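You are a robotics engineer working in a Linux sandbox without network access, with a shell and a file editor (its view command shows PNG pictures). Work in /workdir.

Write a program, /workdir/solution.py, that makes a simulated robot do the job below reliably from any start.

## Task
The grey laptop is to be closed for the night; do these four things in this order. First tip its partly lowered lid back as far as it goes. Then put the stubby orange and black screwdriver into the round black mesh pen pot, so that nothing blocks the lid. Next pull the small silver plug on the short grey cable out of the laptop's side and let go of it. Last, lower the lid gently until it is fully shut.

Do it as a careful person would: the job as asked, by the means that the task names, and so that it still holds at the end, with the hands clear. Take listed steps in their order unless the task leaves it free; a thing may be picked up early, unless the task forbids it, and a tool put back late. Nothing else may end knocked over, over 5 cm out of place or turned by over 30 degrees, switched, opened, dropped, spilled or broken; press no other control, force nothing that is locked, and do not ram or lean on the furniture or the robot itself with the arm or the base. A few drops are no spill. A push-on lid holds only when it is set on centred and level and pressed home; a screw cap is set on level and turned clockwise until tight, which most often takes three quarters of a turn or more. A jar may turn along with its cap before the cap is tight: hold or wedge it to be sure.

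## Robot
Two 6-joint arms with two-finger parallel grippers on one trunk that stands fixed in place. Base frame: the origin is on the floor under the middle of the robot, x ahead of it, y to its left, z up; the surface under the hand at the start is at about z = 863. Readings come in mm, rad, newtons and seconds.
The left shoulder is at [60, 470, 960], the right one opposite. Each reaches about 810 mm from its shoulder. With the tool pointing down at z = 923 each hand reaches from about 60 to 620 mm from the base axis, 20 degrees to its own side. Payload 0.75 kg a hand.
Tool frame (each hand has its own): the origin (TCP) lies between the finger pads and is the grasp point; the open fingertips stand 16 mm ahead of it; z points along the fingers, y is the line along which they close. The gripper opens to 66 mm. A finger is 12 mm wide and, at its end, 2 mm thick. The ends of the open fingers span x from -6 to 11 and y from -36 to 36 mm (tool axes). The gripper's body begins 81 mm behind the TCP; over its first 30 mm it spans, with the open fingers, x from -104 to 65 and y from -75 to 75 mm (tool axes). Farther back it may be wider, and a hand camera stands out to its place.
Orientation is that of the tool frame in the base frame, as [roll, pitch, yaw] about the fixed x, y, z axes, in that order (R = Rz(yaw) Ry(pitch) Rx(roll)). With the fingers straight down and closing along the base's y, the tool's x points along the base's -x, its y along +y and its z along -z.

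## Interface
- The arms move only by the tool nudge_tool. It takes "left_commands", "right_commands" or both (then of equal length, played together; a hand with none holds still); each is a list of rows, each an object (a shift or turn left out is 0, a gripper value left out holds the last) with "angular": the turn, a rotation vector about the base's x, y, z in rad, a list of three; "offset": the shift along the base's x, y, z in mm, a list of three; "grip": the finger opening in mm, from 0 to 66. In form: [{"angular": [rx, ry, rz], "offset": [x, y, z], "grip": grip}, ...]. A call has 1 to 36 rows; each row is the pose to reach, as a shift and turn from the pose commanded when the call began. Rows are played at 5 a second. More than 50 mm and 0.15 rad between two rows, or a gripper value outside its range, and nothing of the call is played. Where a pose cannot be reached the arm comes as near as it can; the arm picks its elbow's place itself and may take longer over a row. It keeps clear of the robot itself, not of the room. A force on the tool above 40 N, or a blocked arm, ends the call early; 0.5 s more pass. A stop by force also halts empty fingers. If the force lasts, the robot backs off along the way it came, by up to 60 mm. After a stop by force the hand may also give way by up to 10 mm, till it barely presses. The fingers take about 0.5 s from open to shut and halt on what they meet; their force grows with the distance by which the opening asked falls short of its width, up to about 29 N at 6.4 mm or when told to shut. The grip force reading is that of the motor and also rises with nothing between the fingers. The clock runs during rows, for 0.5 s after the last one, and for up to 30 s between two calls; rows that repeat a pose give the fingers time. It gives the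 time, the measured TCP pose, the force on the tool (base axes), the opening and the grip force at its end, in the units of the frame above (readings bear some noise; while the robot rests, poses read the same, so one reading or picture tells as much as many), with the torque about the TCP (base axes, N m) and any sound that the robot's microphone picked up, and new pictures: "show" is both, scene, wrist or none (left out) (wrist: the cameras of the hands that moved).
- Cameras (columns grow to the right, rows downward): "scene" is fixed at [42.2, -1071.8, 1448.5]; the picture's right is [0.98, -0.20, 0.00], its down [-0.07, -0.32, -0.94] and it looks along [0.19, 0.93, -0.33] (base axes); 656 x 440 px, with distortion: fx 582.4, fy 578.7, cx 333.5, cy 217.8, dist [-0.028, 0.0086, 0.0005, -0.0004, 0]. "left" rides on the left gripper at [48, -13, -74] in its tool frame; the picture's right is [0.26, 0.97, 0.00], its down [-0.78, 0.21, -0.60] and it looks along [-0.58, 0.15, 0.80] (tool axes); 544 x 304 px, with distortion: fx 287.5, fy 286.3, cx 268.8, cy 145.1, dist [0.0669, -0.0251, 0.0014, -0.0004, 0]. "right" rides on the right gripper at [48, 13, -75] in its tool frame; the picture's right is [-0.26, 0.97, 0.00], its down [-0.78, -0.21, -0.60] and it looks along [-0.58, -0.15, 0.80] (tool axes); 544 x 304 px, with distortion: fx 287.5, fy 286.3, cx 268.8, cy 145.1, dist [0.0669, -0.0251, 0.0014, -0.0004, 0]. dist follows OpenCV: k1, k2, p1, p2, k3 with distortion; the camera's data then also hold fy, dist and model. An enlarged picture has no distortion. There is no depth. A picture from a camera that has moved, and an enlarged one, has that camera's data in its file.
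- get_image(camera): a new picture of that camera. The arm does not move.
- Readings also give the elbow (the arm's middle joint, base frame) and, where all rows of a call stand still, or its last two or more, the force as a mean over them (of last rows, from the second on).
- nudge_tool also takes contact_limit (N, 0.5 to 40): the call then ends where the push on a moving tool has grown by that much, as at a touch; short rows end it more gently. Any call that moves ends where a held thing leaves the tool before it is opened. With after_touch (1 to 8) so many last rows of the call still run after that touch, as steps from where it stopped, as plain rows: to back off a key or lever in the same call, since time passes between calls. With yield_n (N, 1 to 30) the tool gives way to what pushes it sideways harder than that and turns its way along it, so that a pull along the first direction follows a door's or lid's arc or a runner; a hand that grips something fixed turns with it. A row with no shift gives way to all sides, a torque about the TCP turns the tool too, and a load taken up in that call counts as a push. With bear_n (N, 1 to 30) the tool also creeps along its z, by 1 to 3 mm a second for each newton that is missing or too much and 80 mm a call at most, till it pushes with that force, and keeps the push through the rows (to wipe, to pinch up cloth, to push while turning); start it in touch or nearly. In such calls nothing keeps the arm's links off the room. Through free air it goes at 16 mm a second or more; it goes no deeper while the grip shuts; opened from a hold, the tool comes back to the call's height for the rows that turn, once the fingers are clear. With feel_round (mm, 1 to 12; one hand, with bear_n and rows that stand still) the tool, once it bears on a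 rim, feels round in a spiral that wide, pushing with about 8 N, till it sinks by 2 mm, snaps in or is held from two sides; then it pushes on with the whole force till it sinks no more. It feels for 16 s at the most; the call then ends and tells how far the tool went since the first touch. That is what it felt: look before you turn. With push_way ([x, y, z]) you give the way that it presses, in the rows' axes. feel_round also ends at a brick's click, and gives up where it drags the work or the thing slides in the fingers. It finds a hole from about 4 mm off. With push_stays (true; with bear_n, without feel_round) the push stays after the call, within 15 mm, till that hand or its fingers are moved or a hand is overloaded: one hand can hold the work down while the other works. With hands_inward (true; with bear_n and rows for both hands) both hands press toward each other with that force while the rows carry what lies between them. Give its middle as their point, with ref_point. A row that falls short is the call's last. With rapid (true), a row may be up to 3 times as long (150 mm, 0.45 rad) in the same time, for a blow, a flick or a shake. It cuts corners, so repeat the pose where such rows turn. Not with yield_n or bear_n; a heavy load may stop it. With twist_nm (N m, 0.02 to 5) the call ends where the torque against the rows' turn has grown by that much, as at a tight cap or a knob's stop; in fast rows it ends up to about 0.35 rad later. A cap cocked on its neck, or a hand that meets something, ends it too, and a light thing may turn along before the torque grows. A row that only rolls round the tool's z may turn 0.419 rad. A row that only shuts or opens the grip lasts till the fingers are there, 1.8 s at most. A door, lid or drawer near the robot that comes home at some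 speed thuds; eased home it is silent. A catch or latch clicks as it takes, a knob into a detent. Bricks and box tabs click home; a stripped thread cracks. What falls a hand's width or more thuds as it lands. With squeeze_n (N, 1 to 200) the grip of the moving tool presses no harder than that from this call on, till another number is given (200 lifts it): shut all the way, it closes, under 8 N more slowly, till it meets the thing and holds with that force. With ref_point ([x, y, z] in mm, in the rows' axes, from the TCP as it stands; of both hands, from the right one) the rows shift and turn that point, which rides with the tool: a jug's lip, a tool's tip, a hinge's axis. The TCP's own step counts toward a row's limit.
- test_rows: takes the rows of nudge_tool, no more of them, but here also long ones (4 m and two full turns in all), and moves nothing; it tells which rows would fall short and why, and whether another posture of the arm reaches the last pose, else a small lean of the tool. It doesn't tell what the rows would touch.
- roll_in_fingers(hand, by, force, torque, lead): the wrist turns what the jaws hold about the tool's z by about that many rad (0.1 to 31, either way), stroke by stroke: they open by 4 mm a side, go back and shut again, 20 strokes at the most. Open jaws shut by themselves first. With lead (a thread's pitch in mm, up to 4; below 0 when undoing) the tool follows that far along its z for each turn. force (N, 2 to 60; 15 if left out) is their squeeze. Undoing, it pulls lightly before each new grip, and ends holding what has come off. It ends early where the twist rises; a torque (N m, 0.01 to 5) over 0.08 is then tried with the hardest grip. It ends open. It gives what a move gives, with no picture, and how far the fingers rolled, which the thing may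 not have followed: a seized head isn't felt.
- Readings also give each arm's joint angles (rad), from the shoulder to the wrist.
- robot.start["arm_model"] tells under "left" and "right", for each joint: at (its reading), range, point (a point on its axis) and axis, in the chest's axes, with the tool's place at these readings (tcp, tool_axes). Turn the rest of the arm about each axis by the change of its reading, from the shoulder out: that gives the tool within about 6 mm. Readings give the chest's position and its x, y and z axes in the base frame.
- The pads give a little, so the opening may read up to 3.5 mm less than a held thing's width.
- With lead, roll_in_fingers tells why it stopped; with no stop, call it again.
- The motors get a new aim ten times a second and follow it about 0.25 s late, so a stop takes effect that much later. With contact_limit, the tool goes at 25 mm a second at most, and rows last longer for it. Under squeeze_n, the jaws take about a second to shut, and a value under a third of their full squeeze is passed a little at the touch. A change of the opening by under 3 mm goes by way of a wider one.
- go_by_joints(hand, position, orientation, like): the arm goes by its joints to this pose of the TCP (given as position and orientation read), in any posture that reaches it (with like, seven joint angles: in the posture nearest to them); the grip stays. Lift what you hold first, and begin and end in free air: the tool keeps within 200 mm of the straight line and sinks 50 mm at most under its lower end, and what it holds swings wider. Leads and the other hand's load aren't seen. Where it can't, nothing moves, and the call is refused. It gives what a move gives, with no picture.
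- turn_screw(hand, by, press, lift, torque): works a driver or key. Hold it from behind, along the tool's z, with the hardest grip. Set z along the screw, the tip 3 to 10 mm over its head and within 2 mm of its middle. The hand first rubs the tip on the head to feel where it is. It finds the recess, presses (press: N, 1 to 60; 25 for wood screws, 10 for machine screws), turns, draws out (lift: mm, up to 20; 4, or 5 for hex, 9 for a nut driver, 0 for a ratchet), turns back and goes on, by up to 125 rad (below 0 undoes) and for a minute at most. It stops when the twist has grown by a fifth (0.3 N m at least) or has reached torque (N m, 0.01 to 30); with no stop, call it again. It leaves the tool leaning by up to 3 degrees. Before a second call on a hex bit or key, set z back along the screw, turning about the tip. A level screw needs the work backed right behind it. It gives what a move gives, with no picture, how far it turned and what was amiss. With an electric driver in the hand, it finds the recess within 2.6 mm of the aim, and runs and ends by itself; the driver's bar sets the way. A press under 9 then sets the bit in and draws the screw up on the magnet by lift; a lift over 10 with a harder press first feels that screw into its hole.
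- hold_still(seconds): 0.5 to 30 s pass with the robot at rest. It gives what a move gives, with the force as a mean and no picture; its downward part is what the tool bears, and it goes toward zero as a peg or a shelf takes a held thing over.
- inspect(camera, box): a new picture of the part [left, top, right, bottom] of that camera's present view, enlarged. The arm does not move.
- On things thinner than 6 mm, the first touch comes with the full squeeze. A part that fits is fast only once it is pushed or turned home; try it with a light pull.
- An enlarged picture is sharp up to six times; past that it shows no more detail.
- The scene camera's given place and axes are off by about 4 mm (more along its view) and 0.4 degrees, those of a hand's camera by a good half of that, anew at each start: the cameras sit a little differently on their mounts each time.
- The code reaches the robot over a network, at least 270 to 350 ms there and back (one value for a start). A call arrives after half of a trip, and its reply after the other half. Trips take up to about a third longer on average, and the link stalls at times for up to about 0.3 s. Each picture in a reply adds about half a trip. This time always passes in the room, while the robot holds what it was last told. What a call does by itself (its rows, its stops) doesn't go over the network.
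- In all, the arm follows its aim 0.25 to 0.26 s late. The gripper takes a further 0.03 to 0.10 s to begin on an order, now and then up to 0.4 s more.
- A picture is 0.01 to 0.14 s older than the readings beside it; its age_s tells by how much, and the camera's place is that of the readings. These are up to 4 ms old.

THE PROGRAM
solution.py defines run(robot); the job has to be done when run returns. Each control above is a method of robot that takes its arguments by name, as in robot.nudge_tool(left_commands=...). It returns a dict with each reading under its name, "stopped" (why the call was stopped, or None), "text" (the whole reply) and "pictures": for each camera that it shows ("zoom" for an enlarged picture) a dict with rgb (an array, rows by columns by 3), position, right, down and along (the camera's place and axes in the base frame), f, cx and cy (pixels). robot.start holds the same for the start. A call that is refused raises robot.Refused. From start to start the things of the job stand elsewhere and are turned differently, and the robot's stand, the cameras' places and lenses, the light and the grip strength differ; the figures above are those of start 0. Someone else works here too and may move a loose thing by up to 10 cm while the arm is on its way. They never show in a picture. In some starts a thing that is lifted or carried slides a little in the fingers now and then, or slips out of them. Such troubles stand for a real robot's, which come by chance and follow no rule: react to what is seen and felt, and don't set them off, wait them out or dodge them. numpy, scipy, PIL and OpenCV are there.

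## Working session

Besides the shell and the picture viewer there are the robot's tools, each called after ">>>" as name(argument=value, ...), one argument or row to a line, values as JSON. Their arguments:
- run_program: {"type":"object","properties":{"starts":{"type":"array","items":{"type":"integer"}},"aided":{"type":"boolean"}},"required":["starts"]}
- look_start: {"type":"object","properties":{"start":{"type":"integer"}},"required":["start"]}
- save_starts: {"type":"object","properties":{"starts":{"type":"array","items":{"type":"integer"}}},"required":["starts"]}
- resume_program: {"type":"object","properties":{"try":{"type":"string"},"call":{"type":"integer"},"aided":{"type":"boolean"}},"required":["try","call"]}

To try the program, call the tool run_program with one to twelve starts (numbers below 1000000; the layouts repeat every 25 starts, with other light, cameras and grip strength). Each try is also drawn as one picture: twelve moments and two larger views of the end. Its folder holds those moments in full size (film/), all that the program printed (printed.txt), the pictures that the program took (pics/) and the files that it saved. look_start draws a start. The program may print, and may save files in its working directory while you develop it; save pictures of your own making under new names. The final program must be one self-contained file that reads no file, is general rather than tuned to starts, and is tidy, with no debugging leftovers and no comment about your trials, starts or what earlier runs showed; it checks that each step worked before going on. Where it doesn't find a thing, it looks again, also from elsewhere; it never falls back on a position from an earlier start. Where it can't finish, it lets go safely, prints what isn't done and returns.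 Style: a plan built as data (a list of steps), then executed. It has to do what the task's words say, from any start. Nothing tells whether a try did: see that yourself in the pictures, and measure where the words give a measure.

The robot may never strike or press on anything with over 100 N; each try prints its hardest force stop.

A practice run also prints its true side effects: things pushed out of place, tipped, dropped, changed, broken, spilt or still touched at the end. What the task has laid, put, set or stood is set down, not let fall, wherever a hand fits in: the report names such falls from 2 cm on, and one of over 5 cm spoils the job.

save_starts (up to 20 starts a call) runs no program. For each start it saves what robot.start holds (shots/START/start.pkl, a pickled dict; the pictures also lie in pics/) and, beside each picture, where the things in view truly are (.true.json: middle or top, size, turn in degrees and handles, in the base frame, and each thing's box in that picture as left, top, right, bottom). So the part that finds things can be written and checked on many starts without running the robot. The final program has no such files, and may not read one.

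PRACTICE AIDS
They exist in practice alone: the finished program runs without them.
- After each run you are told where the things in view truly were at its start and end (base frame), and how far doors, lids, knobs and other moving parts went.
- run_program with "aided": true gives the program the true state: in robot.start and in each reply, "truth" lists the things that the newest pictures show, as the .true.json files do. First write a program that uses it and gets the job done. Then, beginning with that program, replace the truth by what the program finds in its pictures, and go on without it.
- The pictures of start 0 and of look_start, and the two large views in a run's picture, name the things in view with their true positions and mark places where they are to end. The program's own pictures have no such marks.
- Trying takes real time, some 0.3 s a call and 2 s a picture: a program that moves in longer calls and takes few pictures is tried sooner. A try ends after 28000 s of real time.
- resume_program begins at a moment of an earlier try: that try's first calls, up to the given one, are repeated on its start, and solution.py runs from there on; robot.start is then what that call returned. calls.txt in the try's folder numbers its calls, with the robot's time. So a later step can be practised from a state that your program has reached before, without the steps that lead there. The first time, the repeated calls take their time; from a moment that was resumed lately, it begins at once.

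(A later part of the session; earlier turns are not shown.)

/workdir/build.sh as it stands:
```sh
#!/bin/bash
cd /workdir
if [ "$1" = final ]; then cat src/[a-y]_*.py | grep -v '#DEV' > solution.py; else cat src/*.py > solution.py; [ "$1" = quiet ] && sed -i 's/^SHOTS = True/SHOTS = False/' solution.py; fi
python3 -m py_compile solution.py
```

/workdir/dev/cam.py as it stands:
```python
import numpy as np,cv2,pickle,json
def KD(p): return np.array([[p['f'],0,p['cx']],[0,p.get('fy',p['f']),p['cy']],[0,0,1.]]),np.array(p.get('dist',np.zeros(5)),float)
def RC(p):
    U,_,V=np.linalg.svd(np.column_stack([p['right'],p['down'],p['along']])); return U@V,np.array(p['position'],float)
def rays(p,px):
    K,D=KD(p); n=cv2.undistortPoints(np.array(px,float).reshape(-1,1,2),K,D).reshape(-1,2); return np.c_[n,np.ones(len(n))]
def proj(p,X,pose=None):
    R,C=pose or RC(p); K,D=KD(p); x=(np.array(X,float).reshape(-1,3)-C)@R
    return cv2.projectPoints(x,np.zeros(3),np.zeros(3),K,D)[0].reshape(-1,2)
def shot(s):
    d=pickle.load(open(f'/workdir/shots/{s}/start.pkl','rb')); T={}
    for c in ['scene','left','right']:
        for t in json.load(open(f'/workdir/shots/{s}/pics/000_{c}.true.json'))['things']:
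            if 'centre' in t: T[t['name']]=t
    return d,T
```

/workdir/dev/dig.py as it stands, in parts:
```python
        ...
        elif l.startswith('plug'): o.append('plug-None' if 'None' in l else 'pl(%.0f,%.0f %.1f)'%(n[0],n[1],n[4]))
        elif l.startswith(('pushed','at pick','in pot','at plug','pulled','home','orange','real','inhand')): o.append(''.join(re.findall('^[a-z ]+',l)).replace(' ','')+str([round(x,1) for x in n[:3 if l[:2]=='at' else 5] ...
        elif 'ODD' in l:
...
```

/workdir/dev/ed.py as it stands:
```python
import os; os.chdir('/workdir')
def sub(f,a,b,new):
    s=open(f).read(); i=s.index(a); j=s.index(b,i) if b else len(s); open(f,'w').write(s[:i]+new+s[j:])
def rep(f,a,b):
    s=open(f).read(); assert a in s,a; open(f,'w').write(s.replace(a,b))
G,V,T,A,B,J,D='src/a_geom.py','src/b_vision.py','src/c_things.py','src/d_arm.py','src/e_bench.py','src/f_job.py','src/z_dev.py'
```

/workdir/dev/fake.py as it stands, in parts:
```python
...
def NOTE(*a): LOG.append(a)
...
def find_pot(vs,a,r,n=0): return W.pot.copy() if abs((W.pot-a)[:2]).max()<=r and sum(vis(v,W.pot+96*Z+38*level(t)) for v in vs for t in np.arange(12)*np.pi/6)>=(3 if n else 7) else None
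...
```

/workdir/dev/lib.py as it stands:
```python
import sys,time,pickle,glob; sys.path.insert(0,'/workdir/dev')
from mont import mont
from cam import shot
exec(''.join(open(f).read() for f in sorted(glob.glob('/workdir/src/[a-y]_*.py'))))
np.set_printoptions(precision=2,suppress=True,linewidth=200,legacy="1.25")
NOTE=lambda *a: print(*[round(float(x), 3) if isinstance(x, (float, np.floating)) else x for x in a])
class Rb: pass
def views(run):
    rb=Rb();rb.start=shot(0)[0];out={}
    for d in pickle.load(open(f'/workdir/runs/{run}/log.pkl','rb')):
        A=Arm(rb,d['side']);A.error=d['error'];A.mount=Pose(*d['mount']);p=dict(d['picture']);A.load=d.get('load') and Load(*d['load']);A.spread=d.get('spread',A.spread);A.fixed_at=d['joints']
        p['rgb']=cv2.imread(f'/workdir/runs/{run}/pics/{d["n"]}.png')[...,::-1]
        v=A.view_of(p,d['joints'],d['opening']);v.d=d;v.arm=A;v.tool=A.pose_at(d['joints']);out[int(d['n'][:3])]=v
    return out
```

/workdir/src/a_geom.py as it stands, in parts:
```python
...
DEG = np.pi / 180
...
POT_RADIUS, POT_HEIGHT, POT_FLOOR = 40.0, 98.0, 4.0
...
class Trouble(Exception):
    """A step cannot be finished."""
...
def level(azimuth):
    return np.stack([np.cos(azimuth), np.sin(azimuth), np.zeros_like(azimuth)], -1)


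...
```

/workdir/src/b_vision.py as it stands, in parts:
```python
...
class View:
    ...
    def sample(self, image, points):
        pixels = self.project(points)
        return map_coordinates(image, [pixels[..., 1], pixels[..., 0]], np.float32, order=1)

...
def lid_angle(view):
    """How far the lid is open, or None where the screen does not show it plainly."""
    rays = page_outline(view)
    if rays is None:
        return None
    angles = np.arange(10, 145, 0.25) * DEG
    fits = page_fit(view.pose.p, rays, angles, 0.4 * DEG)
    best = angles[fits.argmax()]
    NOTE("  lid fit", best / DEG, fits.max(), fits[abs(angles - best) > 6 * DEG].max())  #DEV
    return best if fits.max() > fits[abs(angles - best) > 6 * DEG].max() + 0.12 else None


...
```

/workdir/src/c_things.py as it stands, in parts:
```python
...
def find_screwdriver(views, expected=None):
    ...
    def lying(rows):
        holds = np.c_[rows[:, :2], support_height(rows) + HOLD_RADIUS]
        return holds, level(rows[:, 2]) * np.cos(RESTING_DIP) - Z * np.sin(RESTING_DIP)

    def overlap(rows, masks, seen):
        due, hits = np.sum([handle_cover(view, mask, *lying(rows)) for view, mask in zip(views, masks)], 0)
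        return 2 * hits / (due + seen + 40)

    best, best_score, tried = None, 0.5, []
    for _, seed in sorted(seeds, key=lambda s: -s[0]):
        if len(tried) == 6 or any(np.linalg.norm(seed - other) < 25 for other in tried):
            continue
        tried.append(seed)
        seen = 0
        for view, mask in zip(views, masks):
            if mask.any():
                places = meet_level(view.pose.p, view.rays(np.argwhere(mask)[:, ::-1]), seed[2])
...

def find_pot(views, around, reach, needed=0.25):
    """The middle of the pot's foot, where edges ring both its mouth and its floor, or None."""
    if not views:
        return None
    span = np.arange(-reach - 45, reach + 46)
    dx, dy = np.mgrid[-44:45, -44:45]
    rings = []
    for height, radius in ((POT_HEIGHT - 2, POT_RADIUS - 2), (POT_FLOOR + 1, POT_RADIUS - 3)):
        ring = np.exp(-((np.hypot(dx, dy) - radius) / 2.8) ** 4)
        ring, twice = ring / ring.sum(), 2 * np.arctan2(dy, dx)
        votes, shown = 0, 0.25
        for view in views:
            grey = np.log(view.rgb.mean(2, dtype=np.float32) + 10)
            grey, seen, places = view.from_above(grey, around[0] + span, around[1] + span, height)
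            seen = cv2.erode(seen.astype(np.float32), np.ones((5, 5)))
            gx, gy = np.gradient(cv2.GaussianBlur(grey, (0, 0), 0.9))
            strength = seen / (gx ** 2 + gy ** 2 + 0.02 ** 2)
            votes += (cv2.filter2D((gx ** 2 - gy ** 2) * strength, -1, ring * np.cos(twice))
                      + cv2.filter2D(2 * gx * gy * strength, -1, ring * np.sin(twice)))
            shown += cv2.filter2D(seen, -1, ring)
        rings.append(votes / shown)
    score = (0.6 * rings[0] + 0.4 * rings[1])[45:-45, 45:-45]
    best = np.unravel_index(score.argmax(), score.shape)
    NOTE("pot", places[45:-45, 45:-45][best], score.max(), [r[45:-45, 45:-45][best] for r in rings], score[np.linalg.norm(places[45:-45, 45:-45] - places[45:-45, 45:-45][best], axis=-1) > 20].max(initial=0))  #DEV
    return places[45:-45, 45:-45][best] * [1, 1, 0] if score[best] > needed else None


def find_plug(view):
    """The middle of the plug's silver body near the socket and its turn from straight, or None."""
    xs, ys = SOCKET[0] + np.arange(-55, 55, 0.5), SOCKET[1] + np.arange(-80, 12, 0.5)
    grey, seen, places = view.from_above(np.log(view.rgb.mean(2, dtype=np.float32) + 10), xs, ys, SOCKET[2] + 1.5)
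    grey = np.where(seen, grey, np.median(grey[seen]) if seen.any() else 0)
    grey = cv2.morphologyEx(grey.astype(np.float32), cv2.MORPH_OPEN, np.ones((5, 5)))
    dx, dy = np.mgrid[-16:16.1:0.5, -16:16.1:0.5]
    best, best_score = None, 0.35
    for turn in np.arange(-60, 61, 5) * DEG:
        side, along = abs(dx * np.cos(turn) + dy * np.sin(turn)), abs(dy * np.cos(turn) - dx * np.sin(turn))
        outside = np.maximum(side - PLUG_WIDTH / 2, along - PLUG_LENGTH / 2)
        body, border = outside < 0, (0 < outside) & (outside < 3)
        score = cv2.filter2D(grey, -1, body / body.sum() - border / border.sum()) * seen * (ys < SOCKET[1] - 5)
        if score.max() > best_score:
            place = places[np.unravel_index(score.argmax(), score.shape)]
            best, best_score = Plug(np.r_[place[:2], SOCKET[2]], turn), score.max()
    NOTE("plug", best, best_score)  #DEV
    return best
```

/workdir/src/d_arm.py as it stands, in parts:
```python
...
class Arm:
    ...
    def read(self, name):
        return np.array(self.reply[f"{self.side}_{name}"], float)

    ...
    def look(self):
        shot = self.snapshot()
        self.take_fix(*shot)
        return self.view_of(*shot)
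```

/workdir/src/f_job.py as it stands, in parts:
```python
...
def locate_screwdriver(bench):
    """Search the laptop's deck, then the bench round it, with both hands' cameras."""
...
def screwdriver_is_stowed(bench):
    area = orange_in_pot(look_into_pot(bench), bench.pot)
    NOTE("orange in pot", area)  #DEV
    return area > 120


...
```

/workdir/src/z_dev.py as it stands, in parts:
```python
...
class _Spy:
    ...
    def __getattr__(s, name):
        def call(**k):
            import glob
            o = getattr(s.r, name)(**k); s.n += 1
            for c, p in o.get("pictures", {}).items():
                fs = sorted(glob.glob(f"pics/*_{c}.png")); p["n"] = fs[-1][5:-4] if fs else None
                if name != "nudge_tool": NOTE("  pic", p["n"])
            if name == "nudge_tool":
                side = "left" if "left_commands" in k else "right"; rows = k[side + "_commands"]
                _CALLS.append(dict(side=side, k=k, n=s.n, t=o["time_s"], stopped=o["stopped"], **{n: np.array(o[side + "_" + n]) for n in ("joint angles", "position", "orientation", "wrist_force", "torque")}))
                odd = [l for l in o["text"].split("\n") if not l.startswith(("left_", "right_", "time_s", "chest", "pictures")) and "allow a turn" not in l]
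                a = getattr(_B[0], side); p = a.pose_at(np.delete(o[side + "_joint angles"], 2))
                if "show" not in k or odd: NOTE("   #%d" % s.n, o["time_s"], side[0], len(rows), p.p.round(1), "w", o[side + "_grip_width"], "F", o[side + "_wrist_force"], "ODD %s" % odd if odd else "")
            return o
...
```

```bash
cd /workdir && cat src/f_job.py
```

```text
# ---------------------------------------------------------------- the lid

LID_TOUCH_Y, PUSH_RADIUS, HOOK_RADIUS = 80.0, 190.0, 188.0
PUSHER = FINGERTIP + 5 * X
HOOK = PUSHER + OPEN / 2 * Y


def lid_sweep(arm, contact, arc):
    """Poses that carry a point of the left hand along (angle, radius) pairs round the hinge."""
    poses = [placing(contact, on_lid(angle, radius, LID_TOUCH_Y),
                     tilted(-np.pi / 2, np.interp(angle / DEG, (0, 80, 125), (20, 32, 42)) * DEG))
             for angle, radius in arc]
    if not all(arm.reaches(pose, spare=0) for pose in poses):
        raise Trouble("the lid is out of reach")
    return poses


def tip_lid_back(bench, attempt):
    """Push the top of the screen along its arc with shut fingers, slowly at the end."""
    arm = bench.left
    bench.get_bearings(arm)
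    before, end = bench.lid - 13 * DEG, LID_STOP + (1 + attempt) * DEG
    arc = [(angle, PUSH_RADIUS) for angle in np.linspace(before, end, 25)]
    above, *push, eased, away = lid_sweep(arm, PUSHER, [(before, 250), *arc, (end - 6 * DEG, 192), (end - 25 * DEG, 215)])
    if not bench.travel(arm, above):
        return
    arm.grip(1.5)
    if arm.move(*push[:-3], speed=60):
        arm.move(*push[-3:], speed=20)
    NOTE("pushed", arm.pose.p - push[-1].p); DEVSHOT(bench, arm)  #DEV
    bench.lid = LID_STOP
    arm.move(shifted(arm.pose, eased.p - push[-1].p), speed=20)
    arm.move(shifted(arm.pose, away.p - eased.p))
    arm.grip(OPEN)


def lid_is_back(bench):
    if not bench.measure_lid():
        raise Trouble("the lid is not to be seen")
    return bench.lid > LID_STOP - 1.5 * DEG


def shut_lid(bench, attempt):
    """Hook the far finger over the lid's edge, draw it down, and ease it home."""
    arm = bench.left
    bench.get_bearings(arm)
    if bench.lid > 60 * DEG and not bench.measure_lid():
        raise Trouble("the lid is not to be seen")
    home = (LID_THICKNESS - 5 - 3 * attempt) / HOOK_RADIUS
    angles = np.r_[np.arange(bench.lid + 11 * DEG, 10 * DEG, -4 * DEG), 8 * DEG, home]
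    radii = np.interp(angles / DEG, (90, 140), (HOOK_RADIUS, HOOK_RADIUS + 9))
    poses = lid_sweep(arm, HOOK, zip(angles, radii))
    above = shifted(poses[0], 60 * Z)
    if not (bench.travel(arm, above) and arm.settle(above, 3)):
        return
    if arm.move(*poses[:-1], speed=70):
        arm.move(poses[-1], speed=12)
    x, _, z = arm.pose.p + arm.pose.R @ HOOK
    bench.lid = max(np.arctan2(z - HINGE_Z - LID_THICKNESS, -x), 0)
    NOTE("home", x, z); DEVSHOT(bench, arm)  #DEV
    arm.move(shifted(arm.pose, 70 * Z), speed=60)


def lid_is_shut(bench):
    """The finger came down to the height of a shut lid, and neither screen nor keys show."""
    arm = bench.left
    bench.go_see(arm, [-90, 0, KEY_Z], 290, 40 * DEG, -25 * DEG)
    if arm.take_fix(*arm.snapshot()) and bench.measure_lid():
        return False
    return bench.lid < DEG


# ---------------------------------------------------------------- the screwdriver

Grasp = namedtuple("Grasp", "arm tilt flip roll rest", defaults=(0.0, None))
POT_LEAN, POT_SHIFT, LIFT = 24 * DEG, 10.0, 35.0
REST_X, HANDY_AZIMUTH = -178.0, 60 * DEG


def locate_pot(bench):
    """Look for the pot round the laptop, beginning on the side of the arm that is to fill it."""
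    arm = bench.right
    for x, y in ((-230, -150), (-110, -230), (-280, -20), (-330, -200), (0, -230), (-260, 130)):
        place = [x, y, POT_HEIGHT / 2]
        views = bench.survey(arm, [(place, 290, 20 * DEG, arm.bearing(place) + swing * DEG) for swing in (-25, 25)])
        pot = find_pot(views, place, 130)
        if pot is not None:
            bench.pot = pot
            return
    raise Trouble("the pen pot is not to be seen")


def look_into_pot(bench):
    """A fresh view down into the pot, which is sought anew if it has been moved."""
    arm = bench.right
    for _ in range(3):
        views = bench.survey(arm, [(bench.pot + 60 * Z, 250, 4 * DEG, arm.bearing(bench.pot))])
        was, pot = bench.pot, find_pot(views, bench.pot, 60)
        if pot is None:
            locate_pot(bench)
            continue
        bench.pot = pot
        if np.linalg.norm(pot - was) < 20:
            return views[0]
    raise Trouble("there is no view into the pen pot")


def locate_screwdriver(bench):
    """Search the laptop's deck, then the bench round it, with both hands' cameras."""
    searches = [(bench.right, -130, 0), (bench.right, -90, -80), (bench.left, -120, 70),
                (bench.right, -150, -210), (bench.right, -260, -60), (bench.left, -240, 100),
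                (bench.left, -110, 220), (bench.right, -290, -190)]
    for arm, x, y in searches:
        bench.get_bearings(arm)
        place = [x, y, DECK_Z]
        views = bench.survey(arm, [(place, 290, 30 * DEG, arm.bearing(place) - arm.sign * swing * DEG) for swing in (0, 40)])
        screwdriver = find_screwdriver(views) or find_screwdriver(views[-1:])
        if screwdriver:
            return screwdriver
    raise Trouble("the screwdriver is not to be seen")


def contact(grasp):
    """Where the handle is to lie between the fingers; a rolled hand has to stay higher."""
    return PAD + 12 * abs(grasp.roll) * Z


def holding(grasp, screwdriver, rolled=True):
    roll = about_x(grasp.roll if rolled else 0)
    R = about_z(screwdriver.azimuth) @ roll @ tilted(0, grasp.tilt) @ about_z(grasp.flip)
    return placing(contact(grasp), screwdriver.hold, R)


def backed_off(pose, distance=60):
    return shifted(pose, distance * (0.25 * Z - 0.85 * pose.R[:, 2]))


def can_take(bench, grasp, screwdriver):
    pose = holding(grasp, screwdriver)
    poses = (pose, backed_off(pose), shifted(pose, LIFT * Z))
    return all(map(grasp.arm.reaches, poses)) and all(bench.clearance(grasp.arm, p, working=True) > 0 for p in poses)


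def way_into_pot(bench, grasp, coming_from):
    """Poses that lower the screwdriver tip first and leaning, till the fingers near the rim."""
    arm, ways = grasp.arm, []
    upended = grasp._replace(tilt=grasp.tilt + RESTING_DIP + POT_LEAN - np.pi / 2)
    depth = np.interp(-upended.tilt / DEG, (0, 20, 30, 40, 50), (17, 15, 9, 3, -2))
    for azimuth in np.arange(0, 360, 15) * DEG:
        way = [holding(upended, Screwdriver(bench.pot - back * level(azimuth) + (POT_HEIGHT + height) * Z, azimuth), rolled=False)
               for back, height in ((28, 95), (28, 55), (POT_SHIFT, 25), (POT_SHIFT, -depth))]
        if all(map(arm.reaches, way)) and bench.clearance(arm, way[0]) > 0:
            joints = arm.joints_for(way[0])
            ways.append((np.linalg.norm(joints - arm.joints_for(coming_from)) + abs(joints[5]) / 2, way))
    return min(ways, key=lambda way: way[0])[1] if ways else None


def grasp_for_pot(bench, screwdriver):
    """A hold from behind the butt, which lets the screwdriver be stood in the pot, or None."""
    for tilt, flip in grid(np.array([38, 44, 33]) * DEG, (0, np.pi)):
        grasp = Grasp(bench.right, tilt, flip)
        if can_take(bench, grasp, screwdriver) and way_into_pot(bench, grasp, holding(grasp, screwdriver)):
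            return grasp
    return None


def grasp_for_turning(bench, screwdriver):
    """A hold and a rest in front of the keys that lead to grasp_for_pot in the fewest moves."""
    rests = [Screwdriver(np.array([REST_X, y, DECK_Z + HOLD_RADIUS]), HANDY_AZIMUTH + off * DEG)
             for y, off in grid((85, 50, 15, -40, -85), sorted(range(-160, 181, 20), key=abs))]
    grasps = [Grasp(arm, tilt * DEG, flip) for tilt, flip in grid(sorted(range(-60, 61, 12), key=abs), (0, np.pi))
              for arm in (bench.right, bench.left)]
    serves = np.array([[can_take(bench, grasp, rest) for rest in rests] for grasp in grasps])
    goals = np.array([all(grasp_for_pot(bench, rest._replace(azimuth=rest.azimuth + off)) for off in (-0.15, 0.15))
                      for rest in rests])
    for rolls in ((0,), (8, -8, 15, -15)):
        useful = serves & goals
        for _ in range(3):
            for roll, (grasp, rest) in itertools.product(rolls, np.argwhere(useful)):
                grasp = grasps[grasp]._replace(roll=roll * DEG, rest=rests[rest])
                if can_take(bench, grasp, screwdriver):
                    return grasp
            useful = serves & serves[useful.any(1)].any(0)
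    return None


def holds_screwdriver(arm):
    if not 22 < arm.opening < 40:
        arm.load = None
    return arm.load is not None


def pick_up(bench, grasp, screwdriver):
    """Close in with a fresh look at each stop, take it off the keys lightly, then grip it hard."""
    arm = grasp.arm
    pick = holding(grasp, screwdriver)
    arm.grip(HANDLE_GAP)
    if not bench.travel(arm, backed_off(pick)):
        return False
    for distance, allowed in ((45, 30), (0, 10)):
        screwdriver = find_screwdriver([arm.look()], screwdriver)
        if screwdriver is None:
            return False
        planned, pick = pick, holding(grasp, screwdriver)
        strayed = np.linalg.norm(pick.p - planned.p) + 40 * np.linalg.norm(turn_between(planned.R, pick.R))
        if strayed > allowed or not arm.reaches(pick, spare=0) or not arm.settle(backed_off(pick, distance), 2):
            return False
    NOTE("at pick", arm.pose.p - pick.p); DEVSHOT(bench, arm)  #DEV
    arm.grip(0, squeeze_n=6)
    arm.load = Load(contact(grasp), about_z(screwdriver.azimuth) @ about_y(RESTING_DIP) @ X @ pick.R)
    if holds_screwdriver(arm):
        arm.move(shifted(arm.pose, 6 * Z), speed=30)
        arm.grip(0, squeeze_n=FULL_SQUEEZE)
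        arm.move(shifted(pick, LIFT * Z), speed=60)
        DEVSHOT(bench, arm)  #DEV
    return holds_screwdriver(arm)


def let_go(arm, opening):
    arm.grip(opening, squeeze_n=FULL_SQUEEZE)
    arm.load = None
    arm.move(backed_off(arm.pose), speed=60)
    arm.grip(OPEN)


def lay_down(bench, grasp, rest):
    arm, down = grasp.arm, holding(grasp, rest, rolled=rest is not grasp.rest)
    for _ in range(2):
        if holds_screwdriver(arm) and bench.travel(arm, shifted(down, LIFT * Z)):
            arm.settle(shifted(down, 10 * Z), 3)
            arm.move(shifted(down, -Z), speed=20)
            DEVSHOT(bench, arm)  #DEV
            break
    let_go(arm, HANDLE_GAP)


def lower_into_pot(bench, grasp):
    """Go down into the pot while it is seen to stay in place; True once the tip is at its floor."""
    arm = grasp.arm
    way = way_into_pot(bench, grasp, arm.pose)
    if way is None:
        raise Trouble("the pen pot is out of reach")
    if not bench.travel(arm, way[0]):
        return False
    for pose in way[1:-1]:
        if not arm.move(pose, speed=60) or find_pot([arm.look()], bench.pot, 6, 0.15) is None:
            break
        DEVSHOT(bench)  #DEV
    else:
        if arm.move(way[-1], speed=40):
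            NOTE("in pot", arm.pose.p - way[3].p); DEVSHOT(bench, arm)  #DEV
            return True
    arm.move(shifted(arm.pose, (way[0].p[2] - arm.pose.p[2]) * Z), speed=60)
    return False


def carry_to_pot(bench, grasp):
    for _ in range(3):
        if lower_into_pot(bench, grasp):
            return let_go(grasp.arm, 41)
        if holds_screwdriver(grasp.arm):
            look_into_pot(bench)
        if not holds_screwdriver(grasp.arm):
            return grasp.arm.grip(OPEN)
    raise Trouble("the screwdriver does not go into the pen pot")


def stow_screwdriver(bench, attempt):
    """Take the screwdriver by its butt, after turning it round if need be, and stand it in the pot."""
    bench.get_bearings(bench.right)
    if bench.pot is None:
        locate_pot(bench)
    for _ in range(6):
        screwdriver = locate_screwdriver(bench)
        grasp = grasp_for_pot(bench, screwdriver) or grasp_for_turning(bench, screwdriver)
        if grasp is None:
            raise Trouble("the screwdriver lies where no hand can take it")
        NOTE("grasp", grasp.arm.side, grasp.tilt / DEG, grasp.flip, grasp.rest)  #DEV
        bench.get_bearings(grasp.arm)
        if not pick_up(bench, grasp, screwdriver):
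            let_go(grasp.arm, HANDLE_GAP)
            continue
        try:
            if grasp.rest is None:
                carry_to_pot(bench, grasp)
                return
            lay_down(bench, grasp, grasp.rest)
        finally:
            if holds_screwdriver(grasp.arm):
                lay_down(bench, grasp, screwdriver)


def screwdriver_is_stowed(bench):
    area = orange_in_pot(look_into_pot(bench), bench.pot)
    NOTE("orange in pot", area)  #DEV
    return area > 120


# ---------------------------------------------------------------- the plug

PLUG_GAP, PULL = 24.0, 30.0


def plug_grasp(arm, plug):
    """The most upright pose in reach with the fingertips astride the plug, just off the bench."""
    tips = np.vstack([finger_outline(side, PLUG_GAP, 0) for side in (1, -1)])
    for lean, tilt in ((0, 10), (4, 12), (8, 15), (12, 20), (16, 25), (20, 28), (25, 30)):
        R = about_y(-lean * DEG) @ tilted(np.pi / 2, tilt * DEG)
        height = 0.5 - (tips @ R.T)[:, 2].min()
        pad = FINGERTIP + Z * (plug[2] - height - (R @ FINGERTIP)[2]) / R[2, 2]
        pose = placing(pad, plug - 2.5 * Y, R)
        if all(map(arm.reaches, (pose, backed_off(pose), shifted(pose, -PULL * Y)))):
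            return pose
    raise Trouble("the plug is out of reach")


def locate_plug(bench):
    arm = bench.right
    bench.get_bearings(arm)
    for distance, lean, azimuth in ((190, 25, 80), (170, 35, 50), (220, 20, 20)):
        for view in bench.survey(arm, [(SOCKET - 22 * Y, distance, lean * DEG, azimuth * DEG)]):
            plug = find_plug(view)
            if plug:
                return plug
    raise Trouble("the plug is not to be seen")


def is_out(plug):
    front = plug.middle + PLUG_LENGTH / 2 * level(plug.turn + np.pi / 2)
    return np.linalg.norm(front - SOCKET) > PLUG_TONGUE + 6


def pull_plug(bench, attempt):
    """Pinch the plug's body from above, draw it straight out and leave it on the bench."""
    arm = bench.right
    plug = locate_plug(bench)
    if is_out(plug) or not bench.travel(arm, backed_off(plug_grasp(arm, plug.middle))):
        return
    arm.grip(PLUG_GAP + 10)
    for distance in (30, 14):
        arm.settle(backed_off(plug_grasp(arm, plug.middle), distance), 2)
        plug = find_plug(arm.look()) or plug
    arm.grip(PLUG_GAP)
    grasp = shifted(plug_grasp(arm, plug.middle), -attempt * Z)
    arm.settle(grasp, 1.5, speed=25)
    NOTE("at plug", arm.pose.p - grasp.p, grasp.R[:, 2]); DEVSHOT(bench, arm)  #DEV
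    if abs(arm.grip(0) - PLUG_WIDTH + 1) < 4:
        DEVSHOT(bench, arm)  #DEV
        arm.move(shifted(arm.pose, -PULL * Y), speed=15)
        NOTE("pulled", arm.pose.p - grasp.p, arm.opening); DEVSHOT(bench, arm)  #DEV
    let_go(arm, PLUG_GAP)


def plug_is_out(bench):
    return is_out(locate_plug(bench))


# ---------------------------------------------------------------- the plan

Step = namedtuple("Step", "name act is_done attempts")
PLAN = [
    Step("tip the lid back", tip_lid_back, lid_is_back, 3),
    Step("put the screwdriver into the pen pot", stow_screwdriver, screwdriver_is_stowed, 5),
    Step("pull the plug", pull_plug, plug_is_out, 4),
    Step("shut the lid", shut_lid, lid_is_shut, 3),
]


def carry_out(bench, step):
    """Do a step until its check holds; after trouble, look at everything afresh once."""
    troubled = False
    for attempt in range(step.attempts):
        NOTE("STEP", step.name, attempt)  #DEV
        try:
            if bench.frame is None:
                bench.locate_laptop()
            step.act(bench, attempt)
            if step.is_done(bench):
                return
        except Trouble:
            NOTE("TROUBLE", traceback.format_exc())  #DEV
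            if troubled:
                raise
            troubled = True
            bench.stand_back()
            bench.frame = bench.pot = None
    raise Trouble("the check kept failing")


def run(robot):
    bench = Bench(robot)
    DEVBENCH(bench)  #DEV
    for number, step in enumerate(PLAN):
        try:
            carry_out(bench, step)
        except (Trouble, robot.Refused) as trouble:
            print(f"Stopped: {trouble}. Not done: {', '.join(left.name for left in PLAN[number:])}.")
            break
    bench.stand_back()
```

```bash
cd /workdir && cat dev/fake.py && ls runs | tail -20 && grep -m2 "head pan" runs/011*14*/dbg.txt | cut -c1-400
```

```text
import sys,traceback
exec(open('/workdir/dev/lib.py').read())
from multiprocessing import Pool
from collections import Counter
LOG=[]
def NOTE(*a): LOG.append(a)
def DEVSHOT(*a): pass
def DEVBENCH(b): W.bench=b
class Refused(Exception): pass
class Fake:
    Refused=Refused
    def __init__(s,i,mode):
        s.rng=rng=np.random.default_rng(i); s.start=shot(i%25)[0]; s.mode=mode
        s.frame=Pose(np.array([rng.choice([455,505]),rng.choice([16,66,116]),863.]),about_z(23*DEG))
        s.arms={k:Arm(s,k) for k in('left','right')}
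        for A in s.arms.values():
            A.refer_to(s.frame);A.error[:6]+=rng.normal(size=6)*np.array([.5,.5,.8,2.5,1.5,1.5])*DEG;A.q=A.joints;A.w=66.
        s.lid=70*DEG;s.pot=np.array([-259,-150,0.]);s.plug=SOCKET-11*Y;s.held=None;s.inpot=False;s.t=0;s.ev=[];s.moved=False
        while True:
            az=rng.uniform(-np.pi,np.pi); c=np.array([rng.uniform(-195,-45),rng.uniform(-130,130),30]); h=c-31*level(az)
            if h[0]<-25: break
        s.sd=Screwdriver(h,az); s.desc=[s.frame.p[:2],h[:2].round(),round(az/DEG)]
    def get_image(s,camera): return dict(pictures={camera:s.start['pictures'][camera]})
    def drop(s,A):
        P=A.pose_at(A.q);h=P.p+P.R@s.held[1];a=P.R@s.held[2];s.held=None
        if np.linalg.norm((h-s.pot)[:2])<30: s.inpot=True;s.sd=None;return
        az=np.arctan2(a[1],a[0])
        while min(np.linalg.norm((h+l*level(az)-s.pot)[:2])-r for l,r in((-8,17),(30,13),(55,3),(78,3)))<40: h=h+3*unit((h-s.pot)*[1,1,0])
        s.sd=Screwdriver(np.r_[h[:2],support_height(h)+17.3],az)
    def nudge_tool(s,**k):
        side='left' if 'left_commands' in k else 'right';A=s.arms[side];rows=k[side+'_commands'];base=prev=A.aim;stopped=None
        assert 1<=len(rows)<=36
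        for r in rows:
            aim=Pose(base.p+r['offset'],Rotation.from_rotvec(r['angular']).as_matrix()@base.R)
            assert np.linalg.norm(aim.p-prev.p)<=50 and np.linalg.norm(turn_between(prev.R,aim.R))<=.15
            A.aim=prev=aim;q=inverse(A.sign,aim)
            if np.any(q<[-3.05,-1.8,.21,-3.05,0.02,-3.05]) or np.any(q>[3.05,1.222,3.1,3.05,2.2,3.05]): s.ev.append('limit')
            if abs(q-A.q).max()>.5: s.ev.append('jump')
            q=q+sag(q);A.q=np.clip(A.q,q-JOINT_PLAY,q+JOINT_PLAY);P=A.pose_at(A.q);s.t+=.2
            pts=P.p+np.vstack([HAND_BODY,*[finger_outline(sd,A.w,l) for sd in(1,-1) for l in (20,40,65)]])@P.R.T
            if np.any((np.hypot(*(pts-s.pot).T[:2])<42)&(pts[:,2]<98)) and np.linalg.norm((P.p-s.pot)[:2])>30: s.ev.append('hitpot')
            if 'pot' in s.mode and not s.moved and np.linalg.norm(P.p-s.pot-50*Z)<s.rng.uniform(100,220):
                s.moved=True
                while True:
                    p=s.pot+s.rng.uniform(30,100)*level(s.rng.uniform(0,6.3))
                    if np.hypot(max(-213-p[0],0),max(-150-p[1],0))>43 and (s.frame.R@p)[0]>-215 and p[1]>-215: break
                s.pot=p;s.desc.append(p.round())
            if side=='left' and A.w<3: t=P.p+P.R@PUSHER;s.lid=min(max(s.lid,np.arctan2(t[2]-14,-t[0])),LID_STOP) if np.hypot(t[0],t[2]-14)<205 else s.lid
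            if side=='left' and s.inpot and P.p[2]<45: s.lid=0
            if 'grip' in r:
                A.w=r['grip']
                if A.w==0 and s.held: A.w=35.
                elif A.w==0 and s.sd and np.linalg.norm(P.p+P.R@PAD-s.sd.hold)<8: A.w=35.;s.held=(A,(s.sd.hold-P.p)@P.R,level(s.sd.azimuth)@P.R)
                elif A.w==0 and np.linalg.norm(P.p-s.plug)<15: A.w=10.;s.plug=s.plug-28*Y
                elif s.held and s.held[0] is A: s.drop(A)
            elif s.held and 'slip' in s.mode and 'slip' not in s.ev and s.rng.random()<.03:
                s.drop(A);A.w=0.;stopped='slip';s.ev.append('slip');s.desc.append(s.sd and (s.sd.hold.round(),round(s.sd.azimuth/DEG)));break
        s.t+=.8;o=dict(stopped=stopped,pictures=s.start['pictures'])
        for n,A in s.arms.items(): o[n+'_joint angles']=np.insert(A.q,2,0).round(3);o[n+'_grip_width']=A.w
        s.last=s.arms[side]
        return o
def vis(v,p): return v.sample(v.free,np.array([p]))[0]>.5
def find_laptop(v,s): return Pose(W.frame.p+W.rng.normal(size=3)*[6,6,0],W.frame.R),W.lid
def fit_mount(p,m): return m
def _fix(self,pic,j,o):
    T=W.arms[self.side];T.load=self.load;v=T.view_of(pic,j,o)
    if W.lid<.3 or (v.sample(v.free,KEYS)>.5).sum()<16: return 0
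    self.error=T.error.copy();return 50
Arm.take_fix=_fix
def lid_angle(v): return W.lid if W.lid>.3 else None
def find_pot(vs,a,r,n=0): return W.pot.copy() if abs((W.pot-a)[:2]).max()<=r and sum(vis(v,W.pot+96*Z+38*level(t)) for v in vs for t in np.arange(12)*np.pi/6)>=(3 if n else 7) else None
def find_screwdriver(vs,e=None): return W.sd if W.sd and not W.held and any(vis(v,W.sd.hold-12*level(W.sd.azimuth)) for v in vs) else None
def find_load(v,l): return l
def orange_in_pot(v,p): return 600*W.inpot
def find_plug(v): return Plug(W.plug,0.) if vis(v,W.plug) else None
def one(i):
    global W,print
    W=Fake(i,sys.argv[2]);LOG.clear();msg=[];pr=print;print=lambda *a:msg.append(a[0][:60])
    try: run(W)
    except Exception: msg.append(traceback.format_exc()[-500:])
    print=pr
    tr=[l[1].strip().split('\n')[-1] for l in LOG if l[0]=='TROUBLE']; ff=sum(l[0]=='first fixes' and not l[2] for l in LOG)
    ok=W.inpot and W.lid==0 and W.plug[1]<-170
    return i,W.desc,(bool(ok),tuple(sorted(set(W.ev))),tuple(tr[:1]),tuple(msg),ff),W.t
if __name__=='__main__':
    R=Pool().map(one,range(int(sys.argv[1])))
    for k,n in Counter(r[2] for r in R).most_common():
        print(n,k); 
        if not k[0] or set(k[1])-{'slip'} or k[2]: [print('     ',r[0],*r[1]) for r in [r for r in R if r[2]==k][:5]]
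    print('time',np.percentile([r[3] for r in R],[0,50,100]))
003_start10
004_start1
005_start1
006_start12
006_start3
007_start1
008_start0
009_start3
010_start12
010_start17
010_start2
010_start4
011_start11
011_start13
011_start14
011_start5
011_start6
011_start7
011_start8
011_start9
   #2 2.1 r 4 [-419.5 -384.6  306.6] w 66.0 F [10.5, 1.1, 7.9] ODD ['head pan, tilt: [0.192, 0.682]']
   #3 4.6 l 8 [-190.7   20.4  142.8] w 66.0 F [1.7, -3.1, 7.5] ODD ['head pan, tilt: [0.192, 0.682]']
```

```bash
cd /workdir && cat > /tmp/e.py <<'EOF'
exec(open('dev/ed.py').read())
rep(D,'"chest", "pictures"))','"chest", "pictures", "head pan"))')
rep(V,'.max() + 0.12 else None','.max() + 0.08 else None')
rep(T,'best, best_score, tried = None, 0.5, []','best, best_score, tried = None, 0.66, []')
rep(T,'def find_pot(views, around, reach, needed=0.25):','def find_pot(views, around, reach, needed=0.29):')
rep(T,'def find_plug(view):','''def pot_has_left(view, pot):
    """Whether a view takes in enough of the place of the pot's rim, and the rim is not there."""
    rim = pot + POT_HEIGHT * Z + POT_RADIUS * level(np.arange(0, 360, 10) * DEG)
    NOTE("  rim shown", view.sample(view.free, rim).mean())  #DEV
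    return view.sample(view.free, rim).mean() > 0.25 and find_pot([view], pot, 6, 0.15) is None


def find_plug(view):''')
rep(J,'find_pot([arm.look()], bench.pot, 6, 0.15) is None','pot_has_left(arm.look(), bench.pot)')
rep(J,'''            return screwdriver
    raise Trouble("the screwdriver is not to be seen")
''','''            return screwdriver
    return None
''')
rep(J,'''        screwdriver = locate_screwdriver(bench)
''','''        screwdriver = locate_screwdriver(bench)
        if screwdriver is None:
            if screwdriver_is_stowed(bench):
                return
            raise Trouble("the screwdriver is not to be seen")
''')
rep('dev/dig.py',"'real','inhand')","'real','inhand','rim')")
EOF
python3 /tmp/e.py && ./build.sh quiet && cat dev/lib.py | head -20 && export OMP_NUM_THREADS=1 && python3 dev/fake.py 120 pot && python3 dev/fake.py 120 slip
```

```text
import sys,time,pickle,glob; sys.path.insert(0,'/workdir/dev')
from mont import mont
from cam import shot
exec(''.join(open(f).read() for f in sorted(glob.glob('/workdir/src/[a-y]_*.py'))))
np.set_printoptions(precision=2,suppress=True,linewidth=200,legacy="1.25")
NOTE=lambda *a: print(*[round(float(x), 3) if isinstance(x, (float, np.floating)) else x for x in a])
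class Rb: pass
def views(run):
    rb=Rb();rb.start=shot(0)[0];out={}
    for d in pickle.load(open(f'/workdir/runs/{run}/log.pkl','rb')):
        A=Arm(rb,d['side']);A.error=d['error'];A.mount=Pose(*d['mount']);p=dict(d['picture']);A.load=d.get('load') and Load(*d['load']);A.spread=d.get('spread',A.spread);A.fixed_at=d['joints']
        p['rgb']=cv2.imread(f'/workdir/runs/{run}/pics/{d["n"]}.png')[...,::-1]
        v=A.view_of(p,d['joints'],d['opening']);v.d=d;v.arm=A;v.tool=A.pose_at(d['joints']);out[int(d['n'][:3])]=v
    return out
120 (True, (), (), (), 0)
time [172.2 217.4 264.6]
93 (True, ('slip',), (), (), 0)
27 (True, (), (), (), 0)
time [162.  220.5 348.2]
```

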